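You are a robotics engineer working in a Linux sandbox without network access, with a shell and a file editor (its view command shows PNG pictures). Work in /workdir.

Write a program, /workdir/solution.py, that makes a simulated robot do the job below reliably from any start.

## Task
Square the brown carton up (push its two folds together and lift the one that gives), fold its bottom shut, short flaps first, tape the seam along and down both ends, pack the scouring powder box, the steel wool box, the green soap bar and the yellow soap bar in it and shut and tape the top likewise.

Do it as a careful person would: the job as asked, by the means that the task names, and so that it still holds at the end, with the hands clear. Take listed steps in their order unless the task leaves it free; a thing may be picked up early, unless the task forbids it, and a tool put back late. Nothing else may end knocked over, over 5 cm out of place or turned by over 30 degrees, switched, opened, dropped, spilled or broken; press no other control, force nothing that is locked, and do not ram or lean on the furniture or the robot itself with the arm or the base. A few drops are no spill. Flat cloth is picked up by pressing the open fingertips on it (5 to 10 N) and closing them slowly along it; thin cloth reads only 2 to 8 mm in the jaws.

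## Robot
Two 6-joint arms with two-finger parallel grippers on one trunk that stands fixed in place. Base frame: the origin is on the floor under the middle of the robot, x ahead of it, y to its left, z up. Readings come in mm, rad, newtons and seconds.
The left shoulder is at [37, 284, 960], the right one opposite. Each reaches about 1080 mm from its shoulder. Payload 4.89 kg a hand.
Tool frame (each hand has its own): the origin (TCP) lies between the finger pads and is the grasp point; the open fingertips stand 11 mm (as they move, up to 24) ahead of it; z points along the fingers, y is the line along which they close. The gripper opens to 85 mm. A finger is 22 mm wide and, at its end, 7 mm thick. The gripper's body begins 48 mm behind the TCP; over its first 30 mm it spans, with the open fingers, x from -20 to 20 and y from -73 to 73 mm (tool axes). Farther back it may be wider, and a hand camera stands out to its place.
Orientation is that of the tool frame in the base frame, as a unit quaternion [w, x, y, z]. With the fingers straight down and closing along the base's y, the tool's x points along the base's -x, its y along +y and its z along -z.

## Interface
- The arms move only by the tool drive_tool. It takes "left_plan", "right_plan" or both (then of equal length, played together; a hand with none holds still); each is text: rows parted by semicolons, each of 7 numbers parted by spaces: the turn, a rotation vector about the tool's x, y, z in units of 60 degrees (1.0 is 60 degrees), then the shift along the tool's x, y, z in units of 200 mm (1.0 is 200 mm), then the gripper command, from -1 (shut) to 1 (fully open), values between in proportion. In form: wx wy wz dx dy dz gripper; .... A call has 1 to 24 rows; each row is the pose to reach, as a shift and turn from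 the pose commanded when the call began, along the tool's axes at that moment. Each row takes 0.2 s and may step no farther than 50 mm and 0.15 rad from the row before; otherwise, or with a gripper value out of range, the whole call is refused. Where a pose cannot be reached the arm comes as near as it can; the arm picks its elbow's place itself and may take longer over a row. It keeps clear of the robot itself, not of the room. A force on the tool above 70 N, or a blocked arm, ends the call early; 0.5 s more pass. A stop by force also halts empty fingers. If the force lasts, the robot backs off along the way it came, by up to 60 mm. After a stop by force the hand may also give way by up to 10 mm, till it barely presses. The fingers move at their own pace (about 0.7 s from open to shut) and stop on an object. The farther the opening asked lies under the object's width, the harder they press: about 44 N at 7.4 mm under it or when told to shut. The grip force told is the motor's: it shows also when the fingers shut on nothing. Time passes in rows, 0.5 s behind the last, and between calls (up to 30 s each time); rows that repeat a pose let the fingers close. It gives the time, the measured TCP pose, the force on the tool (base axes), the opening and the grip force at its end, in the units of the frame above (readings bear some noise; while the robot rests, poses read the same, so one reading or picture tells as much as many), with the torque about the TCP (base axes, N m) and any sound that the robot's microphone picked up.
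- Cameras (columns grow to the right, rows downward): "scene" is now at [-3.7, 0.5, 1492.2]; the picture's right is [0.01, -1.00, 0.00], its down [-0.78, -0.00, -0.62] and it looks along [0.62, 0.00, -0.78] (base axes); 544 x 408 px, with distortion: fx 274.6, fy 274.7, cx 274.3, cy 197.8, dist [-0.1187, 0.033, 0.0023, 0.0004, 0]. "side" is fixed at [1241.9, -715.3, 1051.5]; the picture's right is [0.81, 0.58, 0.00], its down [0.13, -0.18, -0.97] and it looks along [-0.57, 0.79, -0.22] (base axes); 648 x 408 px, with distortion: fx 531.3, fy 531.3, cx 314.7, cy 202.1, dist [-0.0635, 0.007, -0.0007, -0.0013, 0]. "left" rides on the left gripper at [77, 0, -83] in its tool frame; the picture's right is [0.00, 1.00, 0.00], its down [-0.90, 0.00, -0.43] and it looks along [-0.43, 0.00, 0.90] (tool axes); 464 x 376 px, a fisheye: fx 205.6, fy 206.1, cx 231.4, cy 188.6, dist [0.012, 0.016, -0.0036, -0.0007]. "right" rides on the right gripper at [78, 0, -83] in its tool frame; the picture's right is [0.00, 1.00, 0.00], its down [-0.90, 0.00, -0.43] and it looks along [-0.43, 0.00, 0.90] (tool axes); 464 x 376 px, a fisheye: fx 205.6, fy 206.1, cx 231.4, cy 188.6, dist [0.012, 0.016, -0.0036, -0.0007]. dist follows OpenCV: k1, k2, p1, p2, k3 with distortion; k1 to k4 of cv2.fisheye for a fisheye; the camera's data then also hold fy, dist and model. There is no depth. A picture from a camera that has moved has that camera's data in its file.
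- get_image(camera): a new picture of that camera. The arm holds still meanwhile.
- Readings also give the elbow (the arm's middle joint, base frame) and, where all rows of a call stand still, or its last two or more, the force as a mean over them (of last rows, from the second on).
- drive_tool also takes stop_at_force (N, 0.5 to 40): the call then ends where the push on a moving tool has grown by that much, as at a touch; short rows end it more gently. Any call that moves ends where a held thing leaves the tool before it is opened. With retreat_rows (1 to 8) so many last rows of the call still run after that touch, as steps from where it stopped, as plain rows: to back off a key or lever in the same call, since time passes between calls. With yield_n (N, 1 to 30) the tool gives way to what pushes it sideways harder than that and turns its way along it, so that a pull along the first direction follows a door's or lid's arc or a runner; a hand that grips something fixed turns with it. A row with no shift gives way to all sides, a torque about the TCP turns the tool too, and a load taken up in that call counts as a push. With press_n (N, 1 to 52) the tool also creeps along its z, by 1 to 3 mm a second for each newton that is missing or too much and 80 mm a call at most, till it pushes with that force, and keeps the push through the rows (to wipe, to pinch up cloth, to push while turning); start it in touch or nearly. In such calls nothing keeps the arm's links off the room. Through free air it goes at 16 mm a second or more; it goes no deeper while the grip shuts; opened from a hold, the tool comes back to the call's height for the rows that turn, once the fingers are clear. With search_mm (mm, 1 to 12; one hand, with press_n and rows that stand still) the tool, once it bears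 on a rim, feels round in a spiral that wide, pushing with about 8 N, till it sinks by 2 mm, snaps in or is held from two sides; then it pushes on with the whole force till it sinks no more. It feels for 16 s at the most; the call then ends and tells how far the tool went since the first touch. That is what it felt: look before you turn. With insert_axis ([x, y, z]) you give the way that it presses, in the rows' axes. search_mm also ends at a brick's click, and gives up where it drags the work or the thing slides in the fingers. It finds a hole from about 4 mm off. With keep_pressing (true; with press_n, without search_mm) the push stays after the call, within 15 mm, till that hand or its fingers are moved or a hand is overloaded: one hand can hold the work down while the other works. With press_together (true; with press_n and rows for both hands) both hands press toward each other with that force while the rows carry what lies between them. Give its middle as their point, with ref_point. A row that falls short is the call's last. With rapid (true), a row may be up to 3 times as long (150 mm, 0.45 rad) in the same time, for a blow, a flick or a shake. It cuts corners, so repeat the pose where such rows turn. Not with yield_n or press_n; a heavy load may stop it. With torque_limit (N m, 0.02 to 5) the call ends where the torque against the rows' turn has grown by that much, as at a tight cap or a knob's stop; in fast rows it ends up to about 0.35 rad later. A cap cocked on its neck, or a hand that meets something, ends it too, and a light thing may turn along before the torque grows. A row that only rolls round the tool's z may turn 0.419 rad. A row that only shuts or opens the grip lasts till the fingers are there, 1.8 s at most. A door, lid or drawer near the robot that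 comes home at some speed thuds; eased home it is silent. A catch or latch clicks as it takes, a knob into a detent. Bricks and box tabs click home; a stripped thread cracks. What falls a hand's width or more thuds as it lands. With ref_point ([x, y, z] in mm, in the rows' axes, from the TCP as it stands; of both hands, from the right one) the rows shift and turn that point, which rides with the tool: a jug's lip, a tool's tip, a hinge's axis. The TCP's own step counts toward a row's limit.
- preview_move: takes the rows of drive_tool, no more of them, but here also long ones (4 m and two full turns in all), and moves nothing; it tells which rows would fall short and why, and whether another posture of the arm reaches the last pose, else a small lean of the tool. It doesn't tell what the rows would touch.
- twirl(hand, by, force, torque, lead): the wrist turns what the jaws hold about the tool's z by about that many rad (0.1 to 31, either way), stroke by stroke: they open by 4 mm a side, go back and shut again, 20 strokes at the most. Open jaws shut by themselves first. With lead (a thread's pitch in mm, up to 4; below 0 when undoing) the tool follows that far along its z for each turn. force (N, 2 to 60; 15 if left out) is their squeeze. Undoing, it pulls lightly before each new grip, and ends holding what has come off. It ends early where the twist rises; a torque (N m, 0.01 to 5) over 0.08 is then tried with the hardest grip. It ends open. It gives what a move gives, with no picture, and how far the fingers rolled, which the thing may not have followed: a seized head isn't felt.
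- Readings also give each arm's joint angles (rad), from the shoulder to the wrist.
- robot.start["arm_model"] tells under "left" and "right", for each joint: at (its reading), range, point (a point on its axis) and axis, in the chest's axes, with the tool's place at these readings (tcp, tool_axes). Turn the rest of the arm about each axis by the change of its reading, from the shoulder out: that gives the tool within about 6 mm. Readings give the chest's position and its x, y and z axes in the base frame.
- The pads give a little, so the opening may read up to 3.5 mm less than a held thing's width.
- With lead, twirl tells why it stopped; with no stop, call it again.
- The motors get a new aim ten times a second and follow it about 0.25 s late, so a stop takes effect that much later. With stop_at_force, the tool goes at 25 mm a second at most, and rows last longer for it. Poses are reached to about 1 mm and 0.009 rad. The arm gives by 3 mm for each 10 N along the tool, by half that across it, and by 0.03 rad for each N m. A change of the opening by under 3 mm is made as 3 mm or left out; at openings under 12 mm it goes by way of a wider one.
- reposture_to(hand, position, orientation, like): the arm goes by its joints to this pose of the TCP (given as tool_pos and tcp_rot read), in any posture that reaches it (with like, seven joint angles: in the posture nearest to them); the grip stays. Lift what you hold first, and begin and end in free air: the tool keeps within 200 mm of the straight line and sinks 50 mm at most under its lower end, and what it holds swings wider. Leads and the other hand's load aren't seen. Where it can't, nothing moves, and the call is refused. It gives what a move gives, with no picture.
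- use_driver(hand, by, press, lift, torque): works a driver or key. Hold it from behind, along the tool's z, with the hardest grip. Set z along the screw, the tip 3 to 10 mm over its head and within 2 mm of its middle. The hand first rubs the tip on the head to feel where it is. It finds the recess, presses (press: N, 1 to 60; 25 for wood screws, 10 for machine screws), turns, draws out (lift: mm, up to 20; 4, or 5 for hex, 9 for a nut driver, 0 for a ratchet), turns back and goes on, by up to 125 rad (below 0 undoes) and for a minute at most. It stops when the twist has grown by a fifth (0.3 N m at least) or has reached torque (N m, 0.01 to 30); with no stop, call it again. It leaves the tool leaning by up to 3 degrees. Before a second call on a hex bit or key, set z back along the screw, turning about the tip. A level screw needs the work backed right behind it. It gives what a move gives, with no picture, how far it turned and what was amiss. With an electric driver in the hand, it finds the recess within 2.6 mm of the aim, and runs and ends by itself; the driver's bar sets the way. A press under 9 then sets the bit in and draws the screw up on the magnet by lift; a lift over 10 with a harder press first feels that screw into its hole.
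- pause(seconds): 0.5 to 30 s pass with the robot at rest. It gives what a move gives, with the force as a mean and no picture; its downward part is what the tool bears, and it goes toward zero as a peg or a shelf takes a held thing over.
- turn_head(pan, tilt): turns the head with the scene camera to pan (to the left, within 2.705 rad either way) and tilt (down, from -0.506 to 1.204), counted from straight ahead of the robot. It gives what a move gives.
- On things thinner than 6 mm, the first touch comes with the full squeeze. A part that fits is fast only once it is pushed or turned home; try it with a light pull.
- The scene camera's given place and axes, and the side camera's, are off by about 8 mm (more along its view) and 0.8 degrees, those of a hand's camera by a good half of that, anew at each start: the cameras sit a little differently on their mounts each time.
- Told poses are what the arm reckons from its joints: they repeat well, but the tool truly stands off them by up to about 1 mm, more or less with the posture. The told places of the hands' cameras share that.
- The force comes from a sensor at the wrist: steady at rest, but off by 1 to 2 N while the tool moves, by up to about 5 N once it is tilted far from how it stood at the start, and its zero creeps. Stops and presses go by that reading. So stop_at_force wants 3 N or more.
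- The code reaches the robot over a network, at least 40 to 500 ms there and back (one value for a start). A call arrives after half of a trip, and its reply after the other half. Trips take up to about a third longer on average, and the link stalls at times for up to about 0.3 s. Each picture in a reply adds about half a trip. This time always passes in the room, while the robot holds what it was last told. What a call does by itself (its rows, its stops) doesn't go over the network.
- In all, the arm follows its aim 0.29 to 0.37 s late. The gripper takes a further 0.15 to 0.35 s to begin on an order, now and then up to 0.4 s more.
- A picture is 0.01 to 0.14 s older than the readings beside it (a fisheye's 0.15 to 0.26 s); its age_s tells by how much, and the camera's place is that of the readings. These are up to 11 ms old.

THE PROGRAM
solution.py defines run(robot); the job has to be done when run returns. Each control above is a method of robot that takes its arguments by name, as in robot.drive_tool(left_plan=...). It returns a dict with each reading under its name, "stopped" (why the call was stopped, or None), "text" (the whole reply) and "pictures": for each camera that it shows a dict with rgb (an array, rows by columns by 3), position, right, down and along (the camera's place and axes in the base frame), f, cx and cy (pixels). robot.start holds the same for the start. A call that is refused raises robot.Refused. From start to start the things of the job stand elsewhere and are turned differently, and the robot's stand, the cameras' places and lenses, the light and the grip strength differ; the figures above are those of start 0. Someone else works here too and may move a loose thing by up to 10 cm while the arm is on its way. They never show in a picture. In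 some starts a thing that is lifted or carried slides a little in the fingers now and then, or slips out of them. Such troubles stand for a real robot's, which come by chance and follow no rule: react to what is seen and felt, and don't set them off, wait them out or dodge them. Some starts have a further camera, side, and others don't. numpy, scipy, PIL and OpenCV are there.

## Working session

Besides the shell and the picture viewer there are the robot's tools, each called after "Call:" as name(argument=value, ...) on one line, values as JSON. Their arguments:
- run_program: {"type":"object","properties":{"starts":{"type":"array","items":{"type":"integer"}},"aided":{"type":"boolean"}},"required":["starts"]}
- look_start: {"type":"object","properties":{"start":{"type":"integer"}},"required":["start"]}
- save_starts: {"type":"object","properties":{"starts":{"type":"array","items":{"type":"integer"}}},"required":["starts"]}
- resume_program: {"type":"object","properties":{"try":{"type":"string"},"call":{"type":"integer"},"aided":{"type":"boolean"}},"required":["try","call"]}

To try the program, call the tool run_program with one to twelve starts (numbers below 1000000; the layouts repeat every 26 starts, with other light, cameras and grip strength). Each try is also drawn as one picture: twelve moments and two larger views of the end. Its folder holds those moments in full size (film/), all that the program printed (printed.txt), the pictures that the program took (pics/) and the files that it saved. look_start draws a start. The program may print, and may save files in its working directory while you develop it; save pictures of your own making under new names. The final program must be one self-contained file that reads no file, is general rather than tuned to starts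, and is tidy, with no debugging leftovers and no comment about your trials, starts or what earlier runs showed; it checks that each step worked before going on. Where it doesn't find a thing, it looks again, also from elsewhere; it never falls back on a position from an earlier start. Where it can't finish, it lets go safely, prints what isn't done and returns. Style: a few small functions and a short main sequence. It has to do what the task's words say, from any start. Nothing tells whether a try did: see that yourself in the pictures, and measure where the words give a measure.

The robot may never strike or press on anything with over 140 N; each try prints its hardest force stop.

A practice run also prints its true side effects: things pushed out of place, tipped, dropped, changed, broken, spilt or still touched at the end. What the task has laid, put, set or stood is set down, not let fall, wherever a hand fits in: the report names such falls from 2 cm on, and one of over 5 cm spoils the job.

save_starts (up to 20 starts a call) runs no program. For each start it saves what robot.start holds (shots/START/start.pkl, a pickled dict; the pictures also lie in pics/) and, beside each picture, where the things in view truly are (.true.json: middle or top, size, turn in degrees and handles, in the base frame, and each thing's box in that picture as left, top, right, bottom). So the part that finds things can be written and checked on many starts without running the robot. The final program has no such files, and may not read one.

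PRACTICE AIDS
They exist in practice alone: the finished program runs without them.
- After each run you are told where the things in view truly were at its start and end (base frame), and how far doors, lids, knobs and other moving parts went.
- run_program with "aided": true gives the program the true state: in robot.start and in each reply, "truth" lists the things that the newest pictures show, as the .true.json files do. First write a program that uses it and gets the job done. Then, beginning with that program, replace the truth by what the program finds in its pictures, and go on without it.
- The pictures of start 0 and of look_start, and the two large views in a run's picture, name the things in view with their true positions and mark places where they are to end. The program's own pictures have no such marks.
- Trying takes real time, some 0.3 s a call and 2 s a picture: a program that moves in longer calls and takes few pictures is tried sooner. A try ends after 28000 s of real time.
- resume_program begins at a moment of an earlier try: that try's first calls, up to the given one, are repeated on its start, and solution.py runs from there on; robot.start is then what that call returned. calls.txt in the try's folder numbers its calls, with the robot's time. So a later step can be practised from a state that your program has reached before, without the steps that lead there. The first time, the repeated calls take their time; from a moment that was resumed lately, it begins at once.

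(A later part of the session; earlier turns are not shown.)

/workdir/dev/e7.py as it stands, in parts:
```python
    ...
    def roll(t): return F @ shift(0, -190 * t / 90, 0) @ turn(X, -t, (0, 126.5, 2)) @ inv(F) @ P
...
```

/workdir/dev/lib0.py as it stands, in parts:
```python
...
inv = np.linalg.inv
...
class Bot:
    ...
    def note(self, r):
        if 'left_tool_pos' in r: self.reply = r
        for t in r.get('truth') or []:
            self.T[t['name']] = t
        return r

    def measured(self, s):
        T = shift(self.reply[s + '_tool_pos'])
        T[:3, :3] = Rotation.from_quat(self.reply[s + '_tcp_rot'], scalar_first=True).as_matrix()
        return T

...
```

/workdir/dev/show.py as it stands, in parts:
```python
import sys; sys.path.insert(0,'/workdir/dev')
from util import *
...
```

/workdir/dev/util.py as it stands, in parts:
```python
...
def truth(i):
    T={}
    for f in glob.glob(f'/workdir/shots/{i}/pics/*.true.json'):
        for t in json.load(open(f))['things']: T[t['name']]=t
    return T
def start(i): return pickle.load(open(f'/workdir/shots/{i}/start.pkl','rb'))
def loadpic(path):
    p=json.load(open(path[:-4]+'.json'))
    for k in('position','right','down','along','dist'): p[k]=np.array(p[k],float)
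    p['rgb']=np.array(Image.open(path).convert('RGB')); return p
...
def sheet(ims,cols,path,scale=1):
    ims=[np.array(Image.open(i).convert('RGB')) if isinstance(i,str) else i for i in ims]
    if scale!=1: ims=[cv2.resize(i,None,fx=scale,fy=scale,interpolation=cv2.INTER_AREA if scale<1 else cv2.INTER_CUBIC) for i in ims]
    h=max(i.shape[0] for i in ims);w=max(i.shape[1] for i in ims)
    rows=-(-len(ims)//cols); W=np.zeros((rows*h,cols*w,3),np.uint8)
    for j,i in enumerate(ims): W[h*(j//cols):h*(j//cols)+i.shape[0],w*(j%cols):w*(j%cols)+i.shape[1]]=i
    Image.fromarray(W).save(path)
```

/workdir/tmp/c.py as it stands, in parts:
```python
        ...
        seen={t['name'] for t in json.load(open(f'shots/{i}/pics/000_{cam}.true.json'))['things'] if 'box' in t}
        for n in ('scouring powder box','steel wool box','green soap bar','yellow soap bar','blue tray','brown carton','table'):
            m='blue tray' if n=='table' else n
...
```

View /workdir/tmp/a.png

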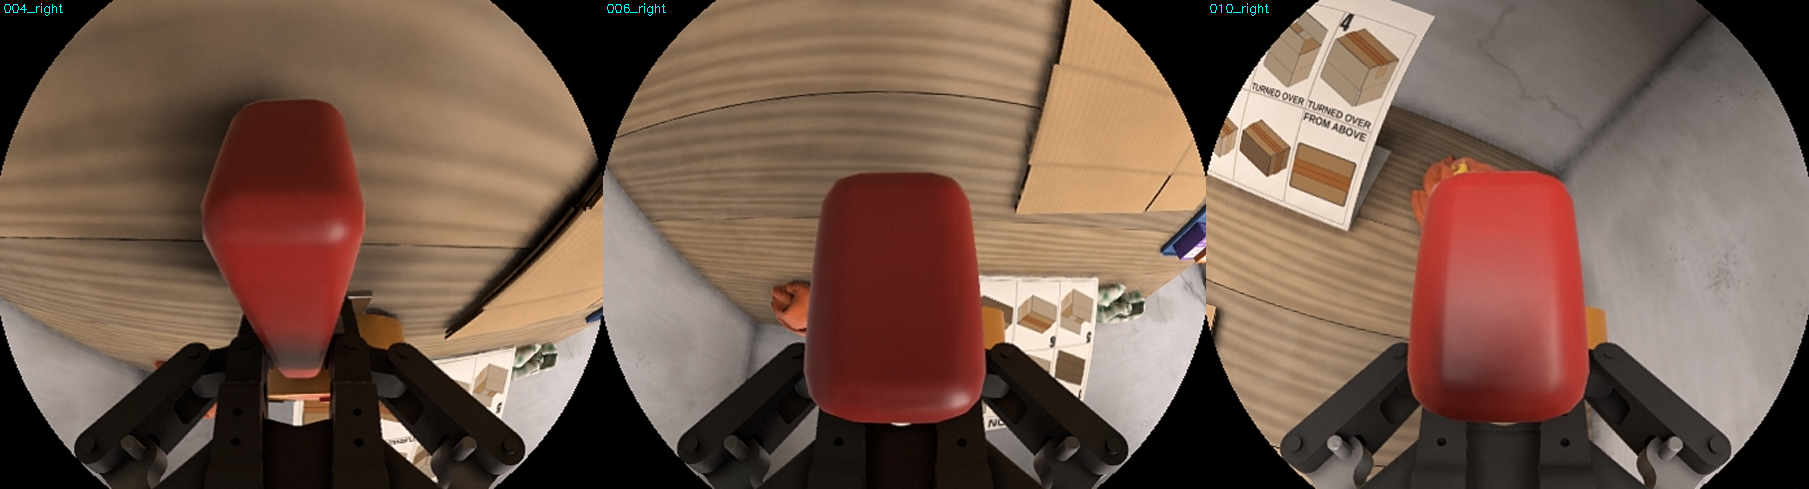

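```bash
mkdir -p /workdir/src && cd /workdir && cat > src/a_geo.py <<'E'
"""Erects a flat carton, tapes its bottom, packs four goods in it and tapes its top.

Lengths are in mm and angles in degrees, except for joint angles. Poses are 4 x 4 matrices.
"""
import itertools

import cv2
import numpy as np
from numpy.linalg import inv, norm
from scipy.ndimage import gaussian_filter1d
from scipy.spatial.transform import Rotation

# ---------------------------------------------------------------- geometry

X, Y, Z = np.eye(3)


def sind(angle):
    return np.sin(np.radians(angle))


def cosd(angle):
    return np.cos(np.radians(angle))


def unit(v):
    return np.asarray(v, float) / (norm(v, axis=-1, keepdims=True) + 1e-12)


def shift(*offset):
    T = np.eye(4)
    T[:3, 3] = np.ravel(offset)
    return T


def turn(axis, angle, about=(0, 0, 0)):
    T = np.eye(4)
    T[:3, :3] = cv2.Rodrigues(unit(axis) * np.radians(angle))[0]
    T[:3, 3] = about - T[:3, :3] @ about
    return T


def pose(place, z, x):
    """The frame at a place with the given z axis and an x axis as near to x as can be."""
    z, y = unit(z), unit(np.cross(z, x))
    T = shift(place)
    T[:3, :3] = np.transpose([np.cross(y, z), y, z])
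    return T


def level(x, y, z, yaw):
    return shift(x, y, z) @ turn(Z, yaw)


def yaw_of(T):
    return np.degrees(np.arctan2(T[..., 1, 0], T[..., 0, 0]))


def at(T, points):
    return np.asarray(points, float) @ T[:3, :3].T + T[:3, 3]


def rotvec(T):
    return Rotation.from_matrix(T[:3, :3]).as_rotvec()


def gap(A, B):
    """Distance and angle between two poses."""
    return norm(A[:3, 3] - B[:3, 3]), np.degrees(norm(rotvec(inv(A) @ B)))


def between(A, B, share):
    T = shift(A[:3, 3] + share * (B[:3, 3] - A[:3, 3]))
    T[:3, :3] = A[:3, :3] @ cv2.Rodrigues(share * rotvec(inv(A) @ B))[0]
    return T


def plate(corner, one, other):
    return np.asarray(corner, float) + np.array([[0, 0], [1, 0], [1, 1], [0, 1]]) @ np.array([one, other])


def disc(x, y, z, radius):
    return np.array([(x + radius * cosd(a), y + radius * sind(a), z) for a in range(0, 360, 20)])


def block(low, high):
    """The top and the four sides of a box."""
    a, b, c = np.diag(np.subtract(high, low))
    return [plate(high, -a, -b), plate(low, a, c), plate(low, b, c), plate(high, -a, -c), plate(high, -b, -c)]


E
cat > src/b_vis.py <<'E'
# ---------------------------------------------------------------- pictures


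def ramp(value, low, high):
    return np.clip((value - low) / (high - low), 0, 1)


class Picture:
    """A camera picture that can be read at points of the room."""

    def __init__(self, data, correction=(0, 0, 0)):
        self.data = data
        self.eye = np.add(data['position'], correction)
        self.axes = np.array([data['right'], data['down'], data['along']])
        self.rgb = cv2.GaussianBlur(np.asarray(data['rgb'], np.float32), (0, 0), 0.6) / 255

    def project(self, points):
        ray = (points - self.eye) @ self.axes.T
        k, across = self.data['dist'], norm(ray[..., :2], axis=-1) + 1e-9
        off = np.arctan2(across, ray[..., 2])
        if self.data['model'] == 'fisheye':
            scale = off * np.polyval([*k[::-1], 1], off ** 2) / across
            x, y = ray[..., 0] * scale, ray[..., 1] * scale
            seen = off < 1.09
        else:
            a, b = (ray[..., i] / np.maximum(ray[..., 2], 1) for i in (0, 1))
            r2 = a * a + b * b
            scale = np.polyval([k[4], k[1], k[0], 1], r2)
            x = a * scale + 2 * k[2] * a * b + k[3] * (r2 + 2 * a * a)
            y = b * scale + 2 * k[3] * a * b + k[2] * (r2 + 2 * b * b)
            seen = off < 1.05
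        pixel = np.stack([self.data['cx'] + self.data['f'] * x, self.data['cy'] + self.data['fy'] * y], -1)
        return np.where(seen[..., None], pixel, -9).astype(np.float32)

    def colours(self, points):
        """Colours at a two-dimensional array of points; NaN outside the picture."""
        return cv2.remap(self.rgb, self.project(points), None, cv2.INTER_LINEAR, borderValue=(np.nan,) * 3)


def hsv(colours):
    return np.moveaxis(cv2.cvtColor(np.nan_to_num(colours), cv2.COLOR_RGB2HSV), -1, 0)


def tint(hue, width, saturation):
    """A measure from 0 to 1 of how well colours have a hue and at least a saturation."""
    def likeness(colours):
        h, s, v = hsv(colours)
        return (ramp(abs((h - hue + 180) % 360 - 180), 1.4 * width, 0.6 * width)
                * ramp(s, saturation - 0.08, saturation + 0.08) * ramp(v, 0.06, 0.14))
    return likeness


def dark(colours):
    return ramp(hsv(colours)[2], 0.42, 0.22)


def white(colours):
    _, s, v = hsv(colours)
    return ramp(s, 0.3, 0.18) * ramp(v, 0.4, 0.6)


CELL = 4
GROUND = np.stack(np.meshgrid(np.arange(100, 1600, CELL), np.arange(-1000, 900, CELL), 0, indexing='ij'), -1)[:, :, 0]


def spot(picture, height, patches, yaws=range(0, 360, 8), near=None):
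    """Finds a level pattern of patches (likeness, outline, weight); gives its score and x, y, yaw."""
    reach = int(max(norm(outline[:, :2], axis=1).max() for _, outline, _ in patches) / CELL) + 2
    ground = GROUND
    if near is not None:
        i, j = np.nonzero(norm(GROUND[..., :2] - near[:2], axis=-1) < near[2] + reach * CELL)
        ground = GROUND[i.min():i.max(), j.min():j.max()]
    colours = picture.colours(ground + height * Z)
    maps = {like: like(colours).astype(np.float32) for like, _, _ in patches}
    best = (-np.inf, None)
    for yaw in yaws:
        kernels = {like: 0 for like in maps}
        for like, outline, weight in patches:
            corners = np.int32((at(turn(Z, yaw), outline)[:, 1::-1] / CELL + reach) * 16)
            mask = cv2.fillPoly(np.zeros((2 * reach + 1,) * 2, np.float32), [corners], 1, shift=4)
            kernels[like] += mask * weight / mask.sum()
        score = sum(cv2.filter2D(maps[like], -1, kernels[like], borderType=cv2.BORDER_CONSTANT) for like in maps)
        if score.max() > best[0]:
            best = (score.max(), np.array([*ground.reshape(-1, 3)[score.argmax(), :2], yaw], float))
    return best


def edge_points(faces, counts):
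    """Points along the faces' edges, the edges' directions and the middles of their faces."""
    starts, ends = np.vstack(faces), np.vstack([np.roll(face, -1, 0) for face in faces])
    middles = np.vstack([face * 0 + face.mean(0) for face in faces])
    edge = np.repeat(np.arange(len(starts)), counts)
    share = np.concatenate([(np.arange(n) + 0.5) / n for n in counts])[:, None]
    return starts[edge] + share * (ends - starts)[edge], (ends - starts)[edge], middles[edge]


def hidden(points, eye, faces):
    """Which points lie behind one of the faces."""
    result = np.zeros(len(points), bool)
    for face in faces:
        normal = unit(np.cross(face[1] - face[0], face[2] - face[1]))
        behind = (points - face[0]) @ normal * np.sign((eye - face[0]) @ normal) < -1
        sides = (points - eye) @ unit(np.cross(face - eye, np.roll(face, -1, 0) - eye)).T
        result |= behind & ((sides > 0.3).all(1) | (sides < -0.3).all(1))
    return result


OFFSETS = np.arange(-90, 91) * 0.0025


def edge_profiles(picture, points, normals, like, contrast):
    """For each edge point, how much each offset along its outward normal looks like that edge."""
    reach = norm(points - picture.eye, axis=1)[:, None, None] * OFFSETS[:, None]
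    colours = picture.colours(points[:, None] + normals[:, None] * reach)
    inner, outer = np.roll(colours, 3, 1), np.roll(colours, -3, 1)
    change = np.log((inner + 0.05) / (outer + 0.05))
    light = change.mean(-1, keepdims=True)
    step = np.tanh(3 * abs(light[..., 0]) + 6 * norm(change - light, axis=-1))
    profiles = np.nan_to_num(like(inner) * (contrast * step + (1 - contrast) * (1 - like(outer))))
    profiles[:, :4] = profiles[:, -4:] = 0
    return profiles


def fit(pictures, shape, guess, spread, like, contrast=0.0, pitch=8):
    """Adjusts the numbers of shape(*numbers), a list of faces, till its edges lie on the pictures' edges.

    Gives the mean edge score and the numbers.
    """
    numbers, spread = np.array(guess, float), np.array(spread, float)
    draws = np.random.default_rng(0).standard_normal((8, 600, len(numbers)))
    counts = np.concatenate([np.ceil(norm(f - np.roll(f, -1, 0), axis=1) / pitch) for f in shape(*numbers)])
    counts = np.maximum(counts, 1).astype(int)
    for scale in (1, 0.4, 0.12):
        faces = shape(*numbers)
        points, ways, middles = edge_points(faces, counts)
        slopes = np.stack([edge_points(shape(*numbers + 0.01 * d), counts)[0] - points for d in np.diag(spread)], -1)
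        profiles, gains = [], []
        for picture in pictures:
            ray = points - picture.eye
            normals = unit(np.cross(ray, ways))
            normals *= np.sign(np.sum(normals * (points - middles), 1, keepdims=True))
            seen = ~hidden(points + 2.5 * unit(middles - points), picture.eye, faces)
            seen &= np.isfinite(picture.colours(points[None])[0, :, 0])
            if seen.any():
                profiles.append(edge_profiles(picture, points[seen], normals[seen], like, contrast))
                gains.append(np.einsum('mi,mik->mk', normals / norm(ray, axis=1, keepdims=True), slopes)[seen])
        if not profiles:
            return 0.0, numbers
        profiles, gains = np.vstack(profiles), np.vstack(gains) * 100 / 0.0025
        mean, root = np.zeros(len(numbers)), scale * np.eye(len(numbers))
        for draw in draws:
            tries = mean + draw @ root.T
            blurred = gaussian_filter1d(profiles, 0.7 + 0.2 * np.median(norm(gains @ root, axis=1)), axis=1)
            index = np.clip(np.rint(tries @ gains.T).astype(int) + 90, 0, 180)
            score = blurred[np.arange(len(gains)), index].mean(1)
            score -= 0.002 * np.sum(((numbers - guess) / spread + tries) ** 2, 1)
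            best = tries[np.argsort(-score)[:40]]
            mean = best.mean(0)
            root = np.linalg.cholesky(np.atleast_2d(np.cov(best.T)) + 0.08 * root @ root.T)
        numbers += mean * spread
    index = np.clip(np.rint(gains @ mean).astype(int) + 90, 2, 178)
    return np.max([profiles[np.arange(len(gains)), index + d] for d in (-2, 0, 2)], 0).mean(), numbers


E
cat > dev/dv.py <<'E'
import sys,json,glob,pickle,time
sys.path.insert(0,'/workdir/dev')
from util import truth,start,loadpic,sheet,plane
for _f in sorted(glob.glob('/workdir/src/*.py')): exec(compile(open(_f).read(),_f,'exec'))
np.set_printoptions(precision=2,suppress=True,linewidth=200)
def overlay(pic,faces,scale=2,crop=True,col=(0,255,255),im=None,pad=25):
    if im is None: im=cv2.resize(np.asarray(pic.data['rgb']),None,fx=scale,fy=scale,interpolation=cv2.INTER_CUBIC)
    counts=np.concatenate([np.ceil(norm(f-np.roll(f,-1,0),axis=1)/4)+1 for f in faces]).astype(int)
    P,_,M=edge_points(faces,counts); P=P[~hidden(P+2.5*unit(M-P),pic.eye,faces)]
    uv=pic.project(P); uv=(uv[(uv>0).all(1)]+.5)*scale-.5
    for u,v in uv: cv2.circle(im,(int(round(u)),int(round(v))),0 if scale<2 else 1,col,-1)
    if crop and len(uv):
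        a=np.maximum(uv.min(0)-pad,0).astype(int); b=(uv.max(0)+pad).astype(int); im=im[a[1]:b[1],a[0]:b[0]]
    return im
def tool(r,s):
    T=shift(r[s+'_tool_pos']); T[:3,:3]=Rotation.from_quat(r[s+'_tcp_rot'],scalar_first=True).as_matrix(); return T
def fitsize(im,w,h):
    s=min(w/im.shape[1],h/im.shape[0]); return cv2.resize(im,None,fx=s,fy=s,interpolation=cv2.INTER_AREA if s<1 else cv2.INTER_CUBIC)
E
cat > tmp/f.py <<'E'
exec(open('dev/dv.py').read())
PADS=block((-11,42.5,-26),(11,49.5,11))+block((-11,-49.5,-26),(11,-42.5,11))
ims=[];R=[]
for i in range(26):
    s=start(i)
    for side in('left','right'):
        p=Picture(s['pictures'][side]);T=tool(s,side)
        sh=lambda x,y,z:[at(T@shift(x,y,z),f) for f in PADS]
        t=time.time();sc,n=fit([p],sh,(0,0,0),(3,3,4),dark,pitch=2);R.append(n)
        if i<8: print(i,side,round(sc,2),n,at(inv(T),p.eye),round(time.time()-t,2))
        if i<4: ims.append(overlay(p,sh(*n),3,False)[600:1000,250:1150])
print(np.mean(R,0),np.std(R,0))
sheet(ims,2,'tmp/a.png',.8)
E
python3 tmp/f.py
```

```text
0 left 0.34 [ 2.15  4.71 -6.16] [ 76.6   1.  -83.3] 0.06
0 right 0.43 [8.42 0.46 0.4 ] [ 77.6  -0.2 -83.6] 0.06
1 left 0.36 [ 2.71  1.59 -2.34] [ 77.2   1.  -83.3] 0.05
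1 right 0.39 [ 5.59 -1.39 -5.87] [ 77.     0.57 -83.9 ] 0.05
2 left 0.47 [-1.36  4.8   1.53] [ 77.    1.1 -83. ] 0.05
2 right 0.45 [ 4.69 -1.91 -8.25] [ 76.83   0.2  -83.95] 0.06
3 left 0.41 [ 0.35 -0.75 -8.65] [ 76.8    0.79 -82.9 ] 0.05
3 right 0.35 [ 4.41  0.8  -4.73] [ 76.9   0.2 -84.1] 0.05
4 left 0.43 [ 2.24 -0.84 -1.9 ] [ 76.8   1.1 -83.3] 0.06
4 right 0.4 [-4.35  2.15  4.75] [ 77.07   0.15 -84.05] 0.06
5 left 0.31 [ 3.41  0.66 -5.63] [ 76.7    0.89 -83.6 ] 0.05
5 right 0.38 [5.83 1.47 1.28] [ 77.2   0.1 -83.9] 0.05
6 left 0.34 [ 2.53 -1.9  -1.09] [ 76.6   0.9 -83.2] 0.06
6 right 0.32 [-1.65 -1.31 -0.15] [ 76.87   0.03 -83.75] 0.06
7 left 0.34 [ 8.64  2.77 -0.47] [ 77.1   0.8 -82.9] 0.05
7 right 0.3 [ 3.44 -0.6  -7.49] [ 76.8    0.41 -83.9 ] 0.05
[ 2.89  0.51 -1.13] [3.23 2.44 4.13]
```

View /workdir/tmp/a.png

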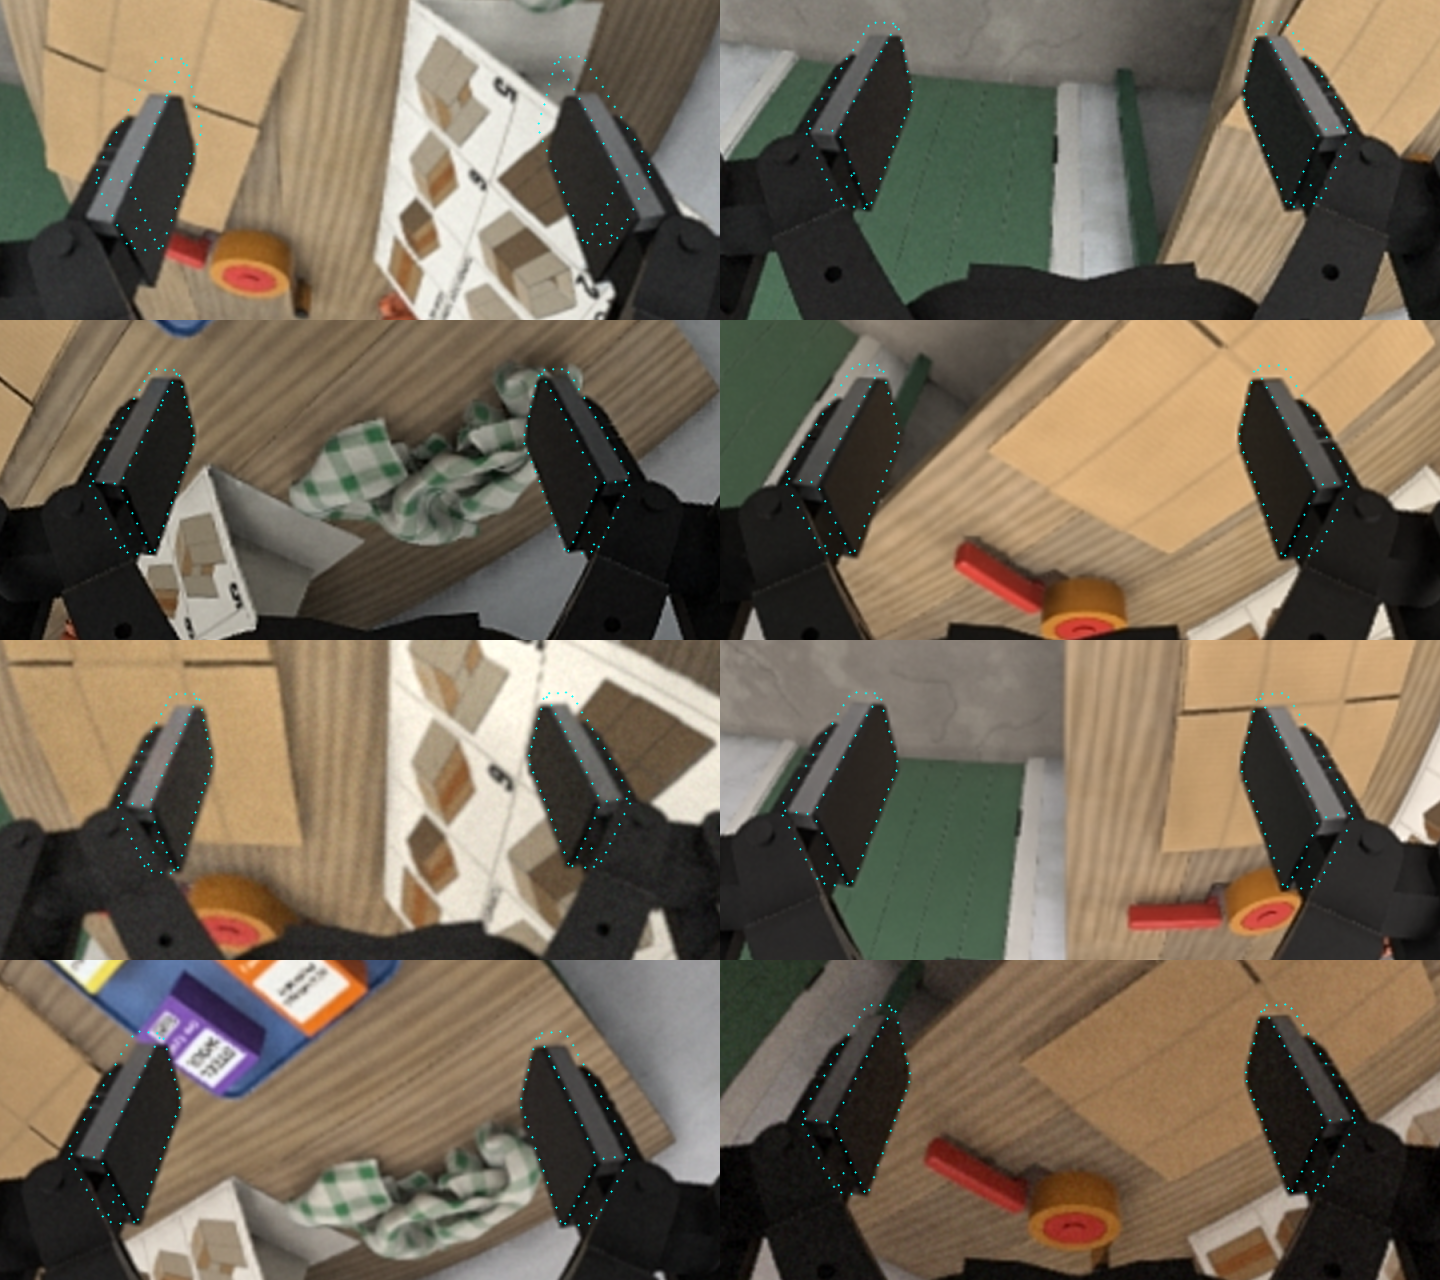

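```bash
cd /workdir && cat > tmp/f.py <<'E'
exec(open('dev/dv.py').read())
def pads(z0=-26,z1=4,w=7,th=6,hw=11):
    out=[]
    for s in(1,-1):
        out.append(np.array([(x,s*42.5,z) for x,z in((hw,z0),(hw,z1),(w,11),(-w,11),(-hw,z1),(-hw,z0))]))
        out.append(plate((hw,s*42.5,z0),(0,s*th,0),(0,0,z1-z0)))
    return out
D=[]
for i in range(26):
    s=start(i)
    for side in('left','right'): D.append((Picture(s['pictures'][side]),tool(s,side)))
grey=lambda c: ramp(hsv(c)[2],.55,.3)
def all_(m):
    R=[fit([p],lambda x,y,z:[at(T@shift(x,y,z),f) for f in pads(*m)],(0,0,0),(3,3,4),grey,contrast=1,pitch=1.5) for p,T in D]
    return np.array([r[0] for r in R]),np.array([r[1] for r in R])
m=np.array([-26,8,9,6,10.5])
for it in range(3):
    sc,R=all_(m); print(m,sc.mean().round(3),sc.min().round(2),R.mean(0),R.std(0))
    M=[fit([p],lambda x,y,z,*m:[at(T@shift(x,y,z),f) for f in pads(*m)],(*n,*m),(1,1,1,2,2,2,1,1),grey,contrast=1,pitch=1.5)[1][3:] for (p,T),n in zip(D,R)]
    m=np.median(M,0)
sc,R=all_(m); print(m,sc.mean().round(3),np.sort(sc)[:6],R.mean(0),R.std(0))
ims=[]
for k in list(np.argsort(sc)[:4])+[0,1,2,3]:
    p,T=D[k]; ims.append(overlay(p,[at(T@shift(R[k]),f) for f in pads(*m)],3,False)[620:950,330:1070])
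sheet(ims,2,'tmp/a.png',1)
E
python3 tmp/f.py
```

```text
[-26.    8.    9.    6.   10.5] 0.879 0.34 [ 2.29  0.54 -1.22] [3.31 2.51 4.27]
[-25.31   7.03   8.38   6.66  10.82] 0.904 0.54 [ 2.    0.59 -1.35] [3.32 2.5  4.35]
[-25.28   6.73   8.14   6.89  10.97] 0.904 0.57 [ 1.88  0.6  -1.33] [3.35 2.49 4.43]
[-25.26   6.55   8.03   7.49  10.97] 0.893 [0.58 0.66 0.83 0.84 0.85 0.86] [ 1.93  0.51 -1.27] [3.37 2.47 4.3 ]
```

View /workdir/tmp/a.png

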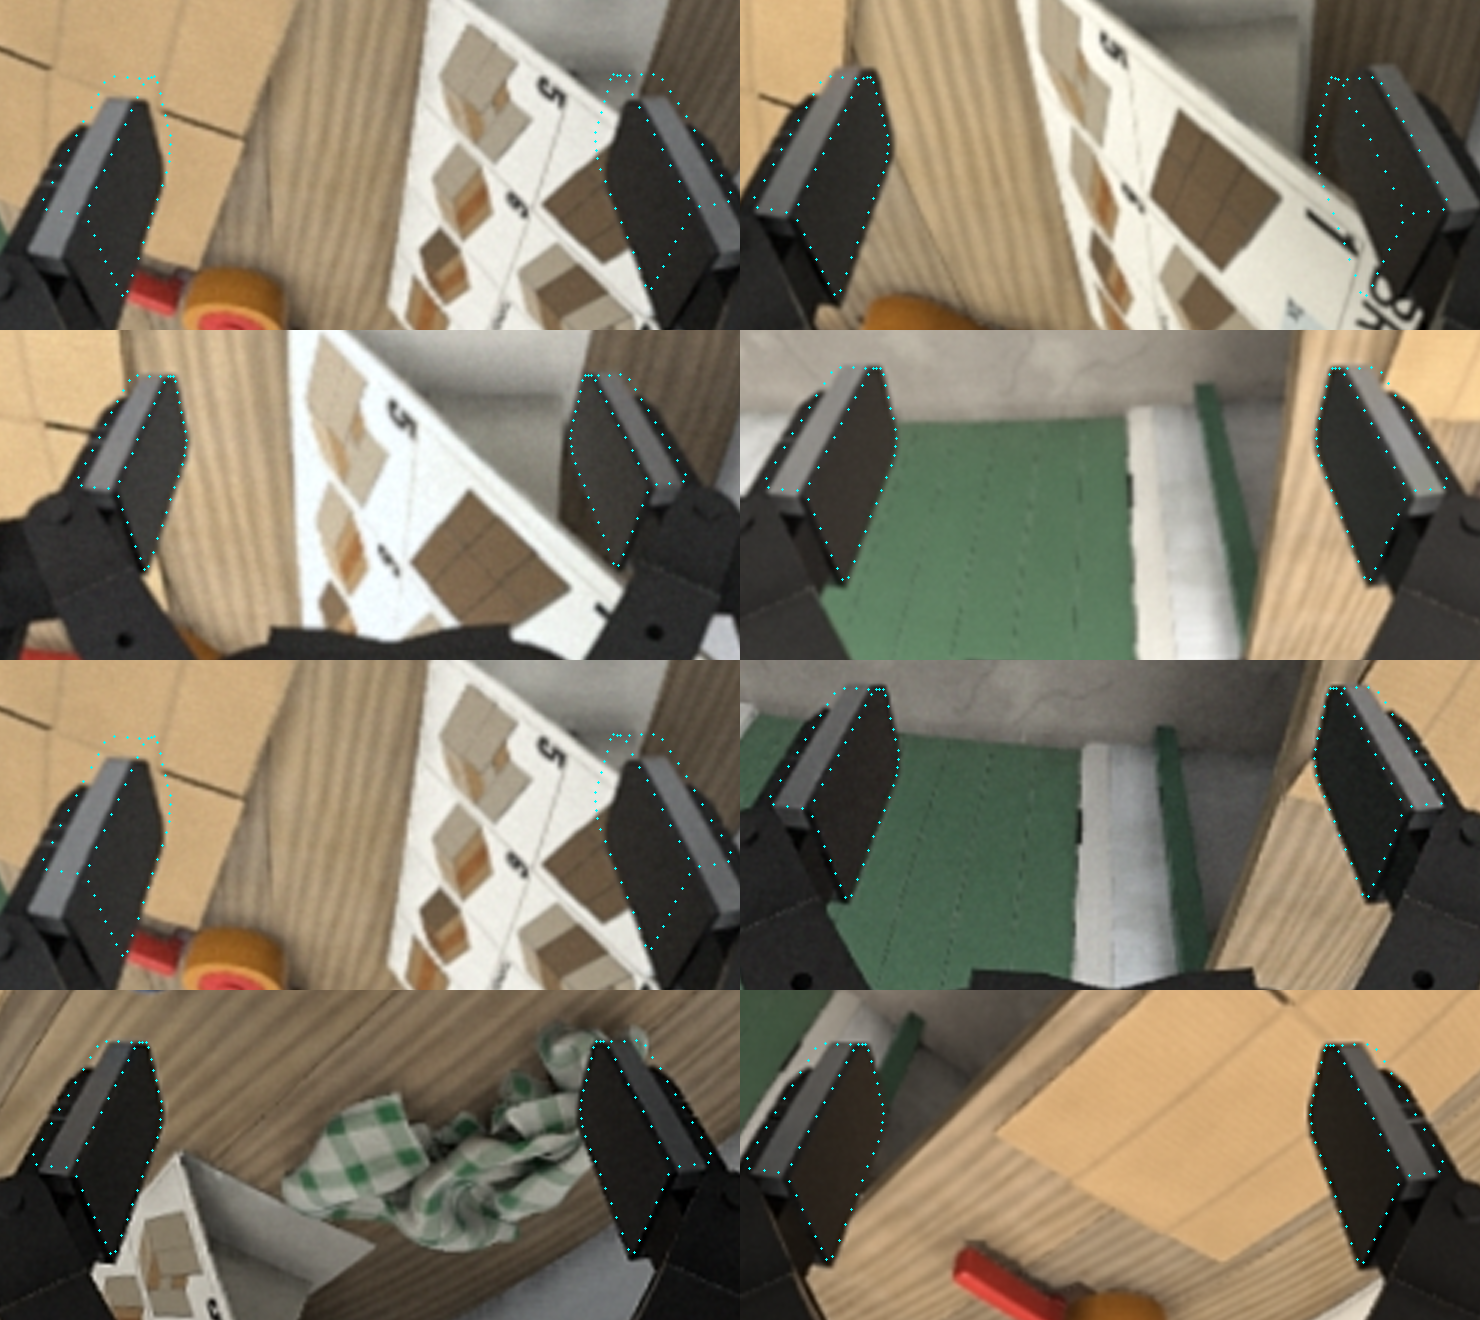

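```bash
cd /workdir && cat > src/c_things.py <<'E'
# ---------------------------------------------------------------- what the things look like

RED, AMBER, BLUE = tint(0, 11, 0.5), tint(33, 12, 0.56), tint(216, 16, 0.33)
CARD, BROWN = tint(33, 12, 0.36), tint(32, 20, 0.2)

PADS = [face for side in (43.2, -43.2) for face in (
    np.array([(x, side, z) for x, z in ((11, -25.3), (11, 6.7), (8, 11), (-8, 11), (-11, 6.7), (-11, -25.3))]),
    plate((11, side, -25.3), (0, 0.16 * side, 0), (0, 0, 32)))]

GOODS = {'scouring powder box': (tint(22, 9, 0.55), (100, 55, 38)),
         'steel wool box': (tint(268, 22, 0.33), (80, 55, 36)),
         'green soap bar': (tint(135, 25, 0.33), (85, 52, 30)),
         'yellow soap bar': (tint(54, 10, 0.42), (85, 52, 30))}
TRAY = (210, 260, 13)
TRAY_FLOOR = 4

# The tape gun lies on its side plate; x points to its head, z is up.
HUB, ROLLER = np.array([36, 7, 55.0]), np.array([141.5, -50.5, 29])
HANDLE = block((-152, -29, 14), (-27, -9, 44))
GUN = HANDLE + [disc(*HUB, 37)]


def rectangle(length, width, z=0):
    return plate((-length / 2, -width / 2, z), (length, 0, 0), (0, width, 0))


def box(size):
    return block((-size[0] / 2, -size[1] / 2, 0), (size[0] / 2, size[1] / 2, size[2]))


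def patch(like, length, width, margin):
    """The pattern of a rectangle that has a look which its surroundings lack."""
    share = length * width / ((length + 2 * margin) * (width + 2 * margin))
    return [(like, rectangle(length, width), 1 / (1 - share)),
            (like, rectangle(length + 2 * margin, width + 2 * margin), -1 / (1 - share))]


def placed(faces):
    return lambda x, y, z, yaw: [at(level(x, y, z, yaw), face) for face in faces]


def best_fit(pictures, shape, guess, spread, like, **options):
    """The best of several fits from guesses round the given one."""
    guesses = guess + np.random.default_rng(1).standard_normal((5, len(guess))) * spread * 0.8
    return max((fit(pictures, shape, g, spread, like, **options) for g in [guess, *guesses]), key=lambda f: f[0])


def camera_correction(picture, tool):
    """How far a hand camera truly sits from its told place, in tool axes, judged by the open finger pads."""
    score, offset = best_fit([picture], lambda *offset: [at(tool @ shift(offset), face) for face in PADS],
                             np.zeros(3), (4, 4, 5), dark, contrast=1, pitch=2)
    return score, -offset


E
sed -i 's/return ramp(hsv(colours)\[2\], 0.42, 0.22)/return ramp(hsv(colours)[2], 0.55, 0.3)/' src/b_vis.py
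cat > tmp/f.py <<'E'
exec(open('dev/dv.py').read())
ims=[];E={0:[],1:[]};G={0:[],1:[]};C=[]
for i in range(26):
    s=start(i);T=truth(i);c=T['brown carton'];zt=c['foot_top_z'][0]
    F=level(*c['centre'][:2],zt,c['yaw'])@shift(75,0,0)
    for side in('left','right'):
        Tl=tool(s,side);sc,cor=camera_correction(Picture(s['pictures'][side]),Tl);C.append([sc,*cor])
        for k in(0,1):
            p=Picture(s['pictures'][side],k*Tl[:3,:3]@cor)
            if (p.project(at(F,rectangle(300,200)))>0).all() and (p.project(at(F,rectangle(300,200)))<[464,330]).all():
                t=time.time()
                s0,g=spot(p,zt+8,patch(CARD,370,253,25),range(0,180,6))
                s1,n=fit([p],lambda x,y,yaw:placed([rectangle(370,253,7)])(x,y,zt,yaw),g,(10,10,4),BROWN,contrast=1)
                e=np.r_[at(inv(F),(*n[:2],zt))[:2],(n[2]-c['yaw']+90)%180-90];E[k].append(e)
                if k: print(i,side,round(s0,2),round(s1,2),e,round(time.time()-t,2))
            for name,(like,size) in GOODS.items():
                t=T[name];uv=p.project(np.array(t['centre']))
                if (uv>30).all() and (uv<[434,220]).all():
                    both=lambda c:np.maximum(like(c),white(c))
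                    s0,g=spot(p,zt+4+size[2],[(like,rectangle(*size[:2]),1.5)]+patch(both,*size[:2],8),range(0,180,10),near=np.array([*t['centre'][:2],150]))
                    s1,n=fit([p],lambda x,y,yaw:placed(box(size))(x,y,zt+4,yaw),g,(8,8,8),both,contrast=.3,pitch=4)
                    e=np.r_[n[:2]-t['centre'][:2],(n[2]-t['yaw'])%180-90];G[k].append(e)
                    if k and (abs(e).max()>5 or len(ims)<6): print(i,side,name,round(s0,2),round(s1,2),e); ims.append(fitsize(overlay(p,placed(box(size))(*n[:2],zt+4,n[2]),4,pad=60),260,260))
C=np.array(C);print(np.sort(C[:,0])[:5],C.mean(0),C.std(0))
for k in(0,1): print(k,len(E[k]),np.median(E[k],0),np.median(np.abs(E[k]),0),len(G[k]),np.median(G[k],0),np.median(np.abs(G[k]),0))
sheet(ims[:24],6,'tmp/a.png',1)
E
python3 tmp/f.py
```

```text
0 left 0.34 0.72 [-0.75 -0.49 -0.3 ] 0.19
0 left scouring powder box 0.7 0.66 [-2.08  1.67  1.64]
0 left steel wool box 0.71 0.42 [-0.87  0.24 -0.31]
0 left green soap bar 0.93 0.56 [-1.3  -4.09 -0.41]
0 left yellow soap bar 0.69 0.42 [ 22.74 111.54   6.26]
0 right 0.4 0.59 [ 3.81  3.81 -0.51] 0.18
0 right yellow soap bar 1.33 0.5 [ -4.56 -10.84  -3.98]
1 left 0.51 0.79 [ 3.15 -5.7  -0.53] 0.2
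1 left scouring powder box 0.88 0.83 [-1.42 -4.22 -1.36]
1 left yellow soap bar 1.12 0.74 [-0.65 -5.24  0.  ]
1 right 0.45 0.64 [0.39 0.14 0.39] 0.19
1 right green soap bar 1.23 0.51 [-6.6  -2.59 -1.63]
1 right yellow soap bar 1.05 0.49 [-9.96 -5.57  1.6 ]
2 left 0.41 0.42 [-56.28 -77.68 -42.04] 0.19
2 right 0.35 0.3 [-71.12  59.66  54.83] 0.19
2 right scouring powder box 1.15 0.54 [-1.76  1.51  7.62]
2 right steel wool box 1.18 0.65 [0.4  7.46 0.34]
3 left 0.55 0.57 [ -4.65 -35.63  -5.15] 0.2
3 right 0.39 0.55 [-171.88  120.1   -87.38] 0.2
3 right steel wool box 1.28 0.31 [-31.1  -38.44 -84.93]
3 right green soap bar 1.09 0.53 [-5.18 -3.65 -1.68]
4 left 0.34 0.68 [115.71 222.25  31.33] 0.2
4 left green soap bar 0.99 0.6 [-0.66 -9.27  0.84]
4 right 0.42 0.63 [ 1.46  2.63 -0.87] 0.2
4 right steel wool box 1.13 0.53 [ -0.59 -10.62   3.79]
4 right yellow soap bar 1.23 0.72 [-3.09  5.17 -0.74]
5 left 0.36 0.38 [-67.53 -83.72 -41.11] 0.2
5 left green soap bar 1.07 0.62 [ 1.16 -7.45 -2.55]
5 left yellow soap bar 0.85 0.61 [ 4.61 -8.53 -0.17]
5 right 0.39 0.38 [-111.17   61.63   57.39] 0.19
5 right scouring powder box 0.85 0.47 [-5.74  0.58  1.87]
5 right steel wool box 0.99 0.63 [-1.04  5.34  0.34]
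6 left 0.24 0.37 [330.6  122.45  82.1 ] 0.19
6 left steel wool box 0.99 0.44 [-2.54 -9.59 -3.85]
6 left green soap bar 1.26 0.49 [-0.46  8.61 -5.08]
6 left yellow soap bar 0.86 0.52 [-3.28  8.9  -5.76]
6 right 0.26 0.66 [239.46 509.99 -33.63] 0.19
6 right yellow soap bar 1.17 0.53 [-4.74 -9.95  0.09]Traceback (most recent call last):
  File "/workdir/tmp/f.py", line 4, in <module>
    s=start(i);T=truth(i);c=T['brown carton'];zt=c['foot_top_z'][0]
                            ~^^^^^^^^^^^^^^^^
KeyError: 'brown carton'
```

View /workdir/tmp/a.png

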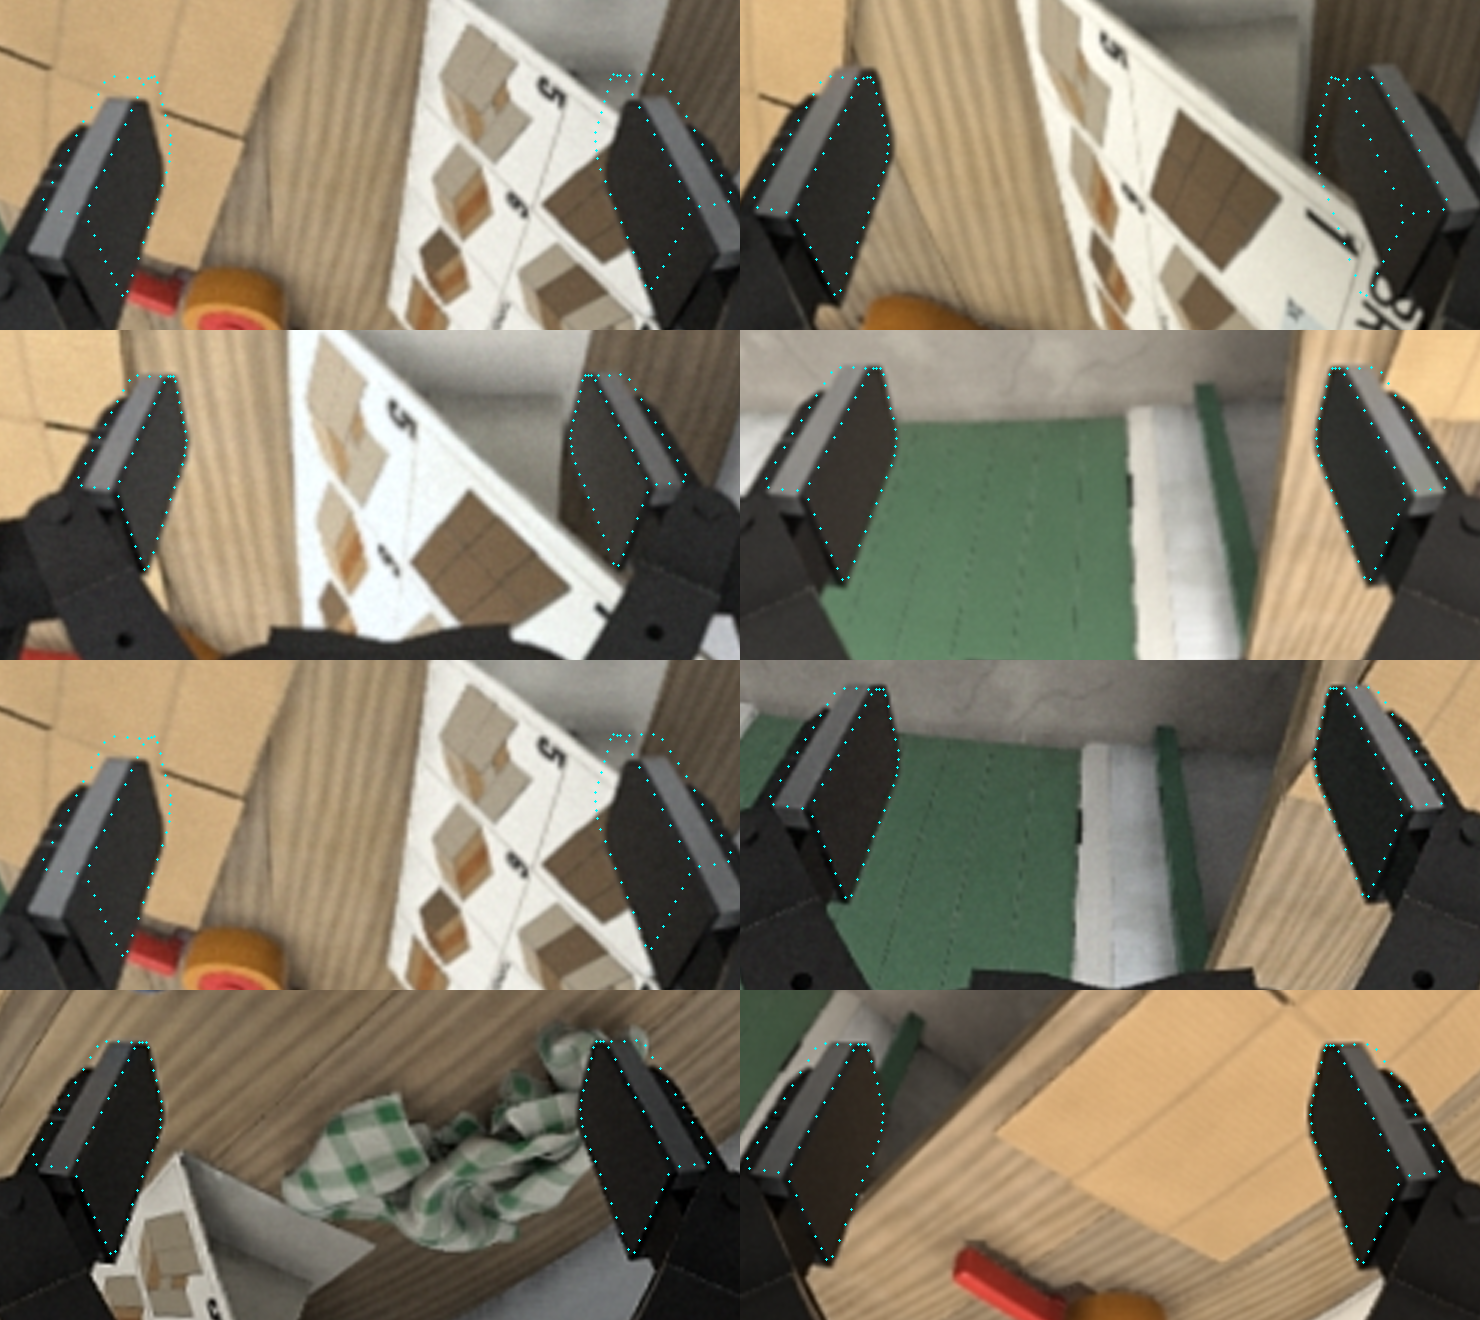

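```bash
cd /workdir && cat >> src/c_things.py <<'E'
GUN_PATTERN = [(RED, disc(*HUB, 32), 0.5), (AMBER, disc(*HUB, 54), 0.5), (AMBER, disc(*HUB, 37), -0.25),
               (RED, plate((-150, -36, 0), (120, 0, 0), (0, 34, 0)), 0.5)]


def find_gun(picture, table):
    score, guess = spot(picture, table + 50, GUN_PATTERN)
    sure, (x, y, yaw) = best_fit([picture], lambda x, y, yaw: placed(GUN)(x, y, table, yaw), guess, (10, 10, 8), RED, pitch=4)
    print('gun', round(score, 2), round(sure, 2), np.round([x, y, yaw], 1))
    return level(x, y, table, yaw)


E
cat > tmp/f.py <<'E'
exec(open('dev/dv.py').read())
ims=[]
for i in (6,11,15):
  zt=truth(i)['blue tray']['foot_top_z'][0]
  for f in [sorted(glob.glob(f'runs/034_start{i}/pics/*scene.png'))[-1]]+sorted(glob.glob(f'runs/034_start{i}/pics/*right.png'))[-1:]:
    p=Picture(loadpic(f));G=find_gun(p,zt);ims.append(fitsize(overlay(p,[at(G,f) for f in GUN],5,pad=60),400,300))
for f in ('runs/012_start10/pics/000_right.png','runs/026_start10/pics/185_right.png'):
    p=Picture(loadpic(f));G=find_gun(p,747);ims.append(fitsize(overlay(p,[at(G,f) for f in GUN],3,pad=60),400,300))
sheet(ims,4,'tmp/a.png',1)
E
python3 tmp/f.py
```

```text
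gun 1.09 0.82 [1106.4    0.9   81.6]
gun 1.03 0.66 [1106.4    3.8   83.9]
gun 1.01 0.81 [1109.5   95.1  103.3]
gun 0.98 0.75 [1098.1   89.   106.2]
gun 1.13 0.81 [1142.2  206.7  111.3]
gun 0.97 0.73 [1082.7  195.7  114.6]
gun 0.66 0.44 [ 822.9 -513.6    3. ]
gun 0.61 0.45 [ 819.3 -496.4  348.4]
```

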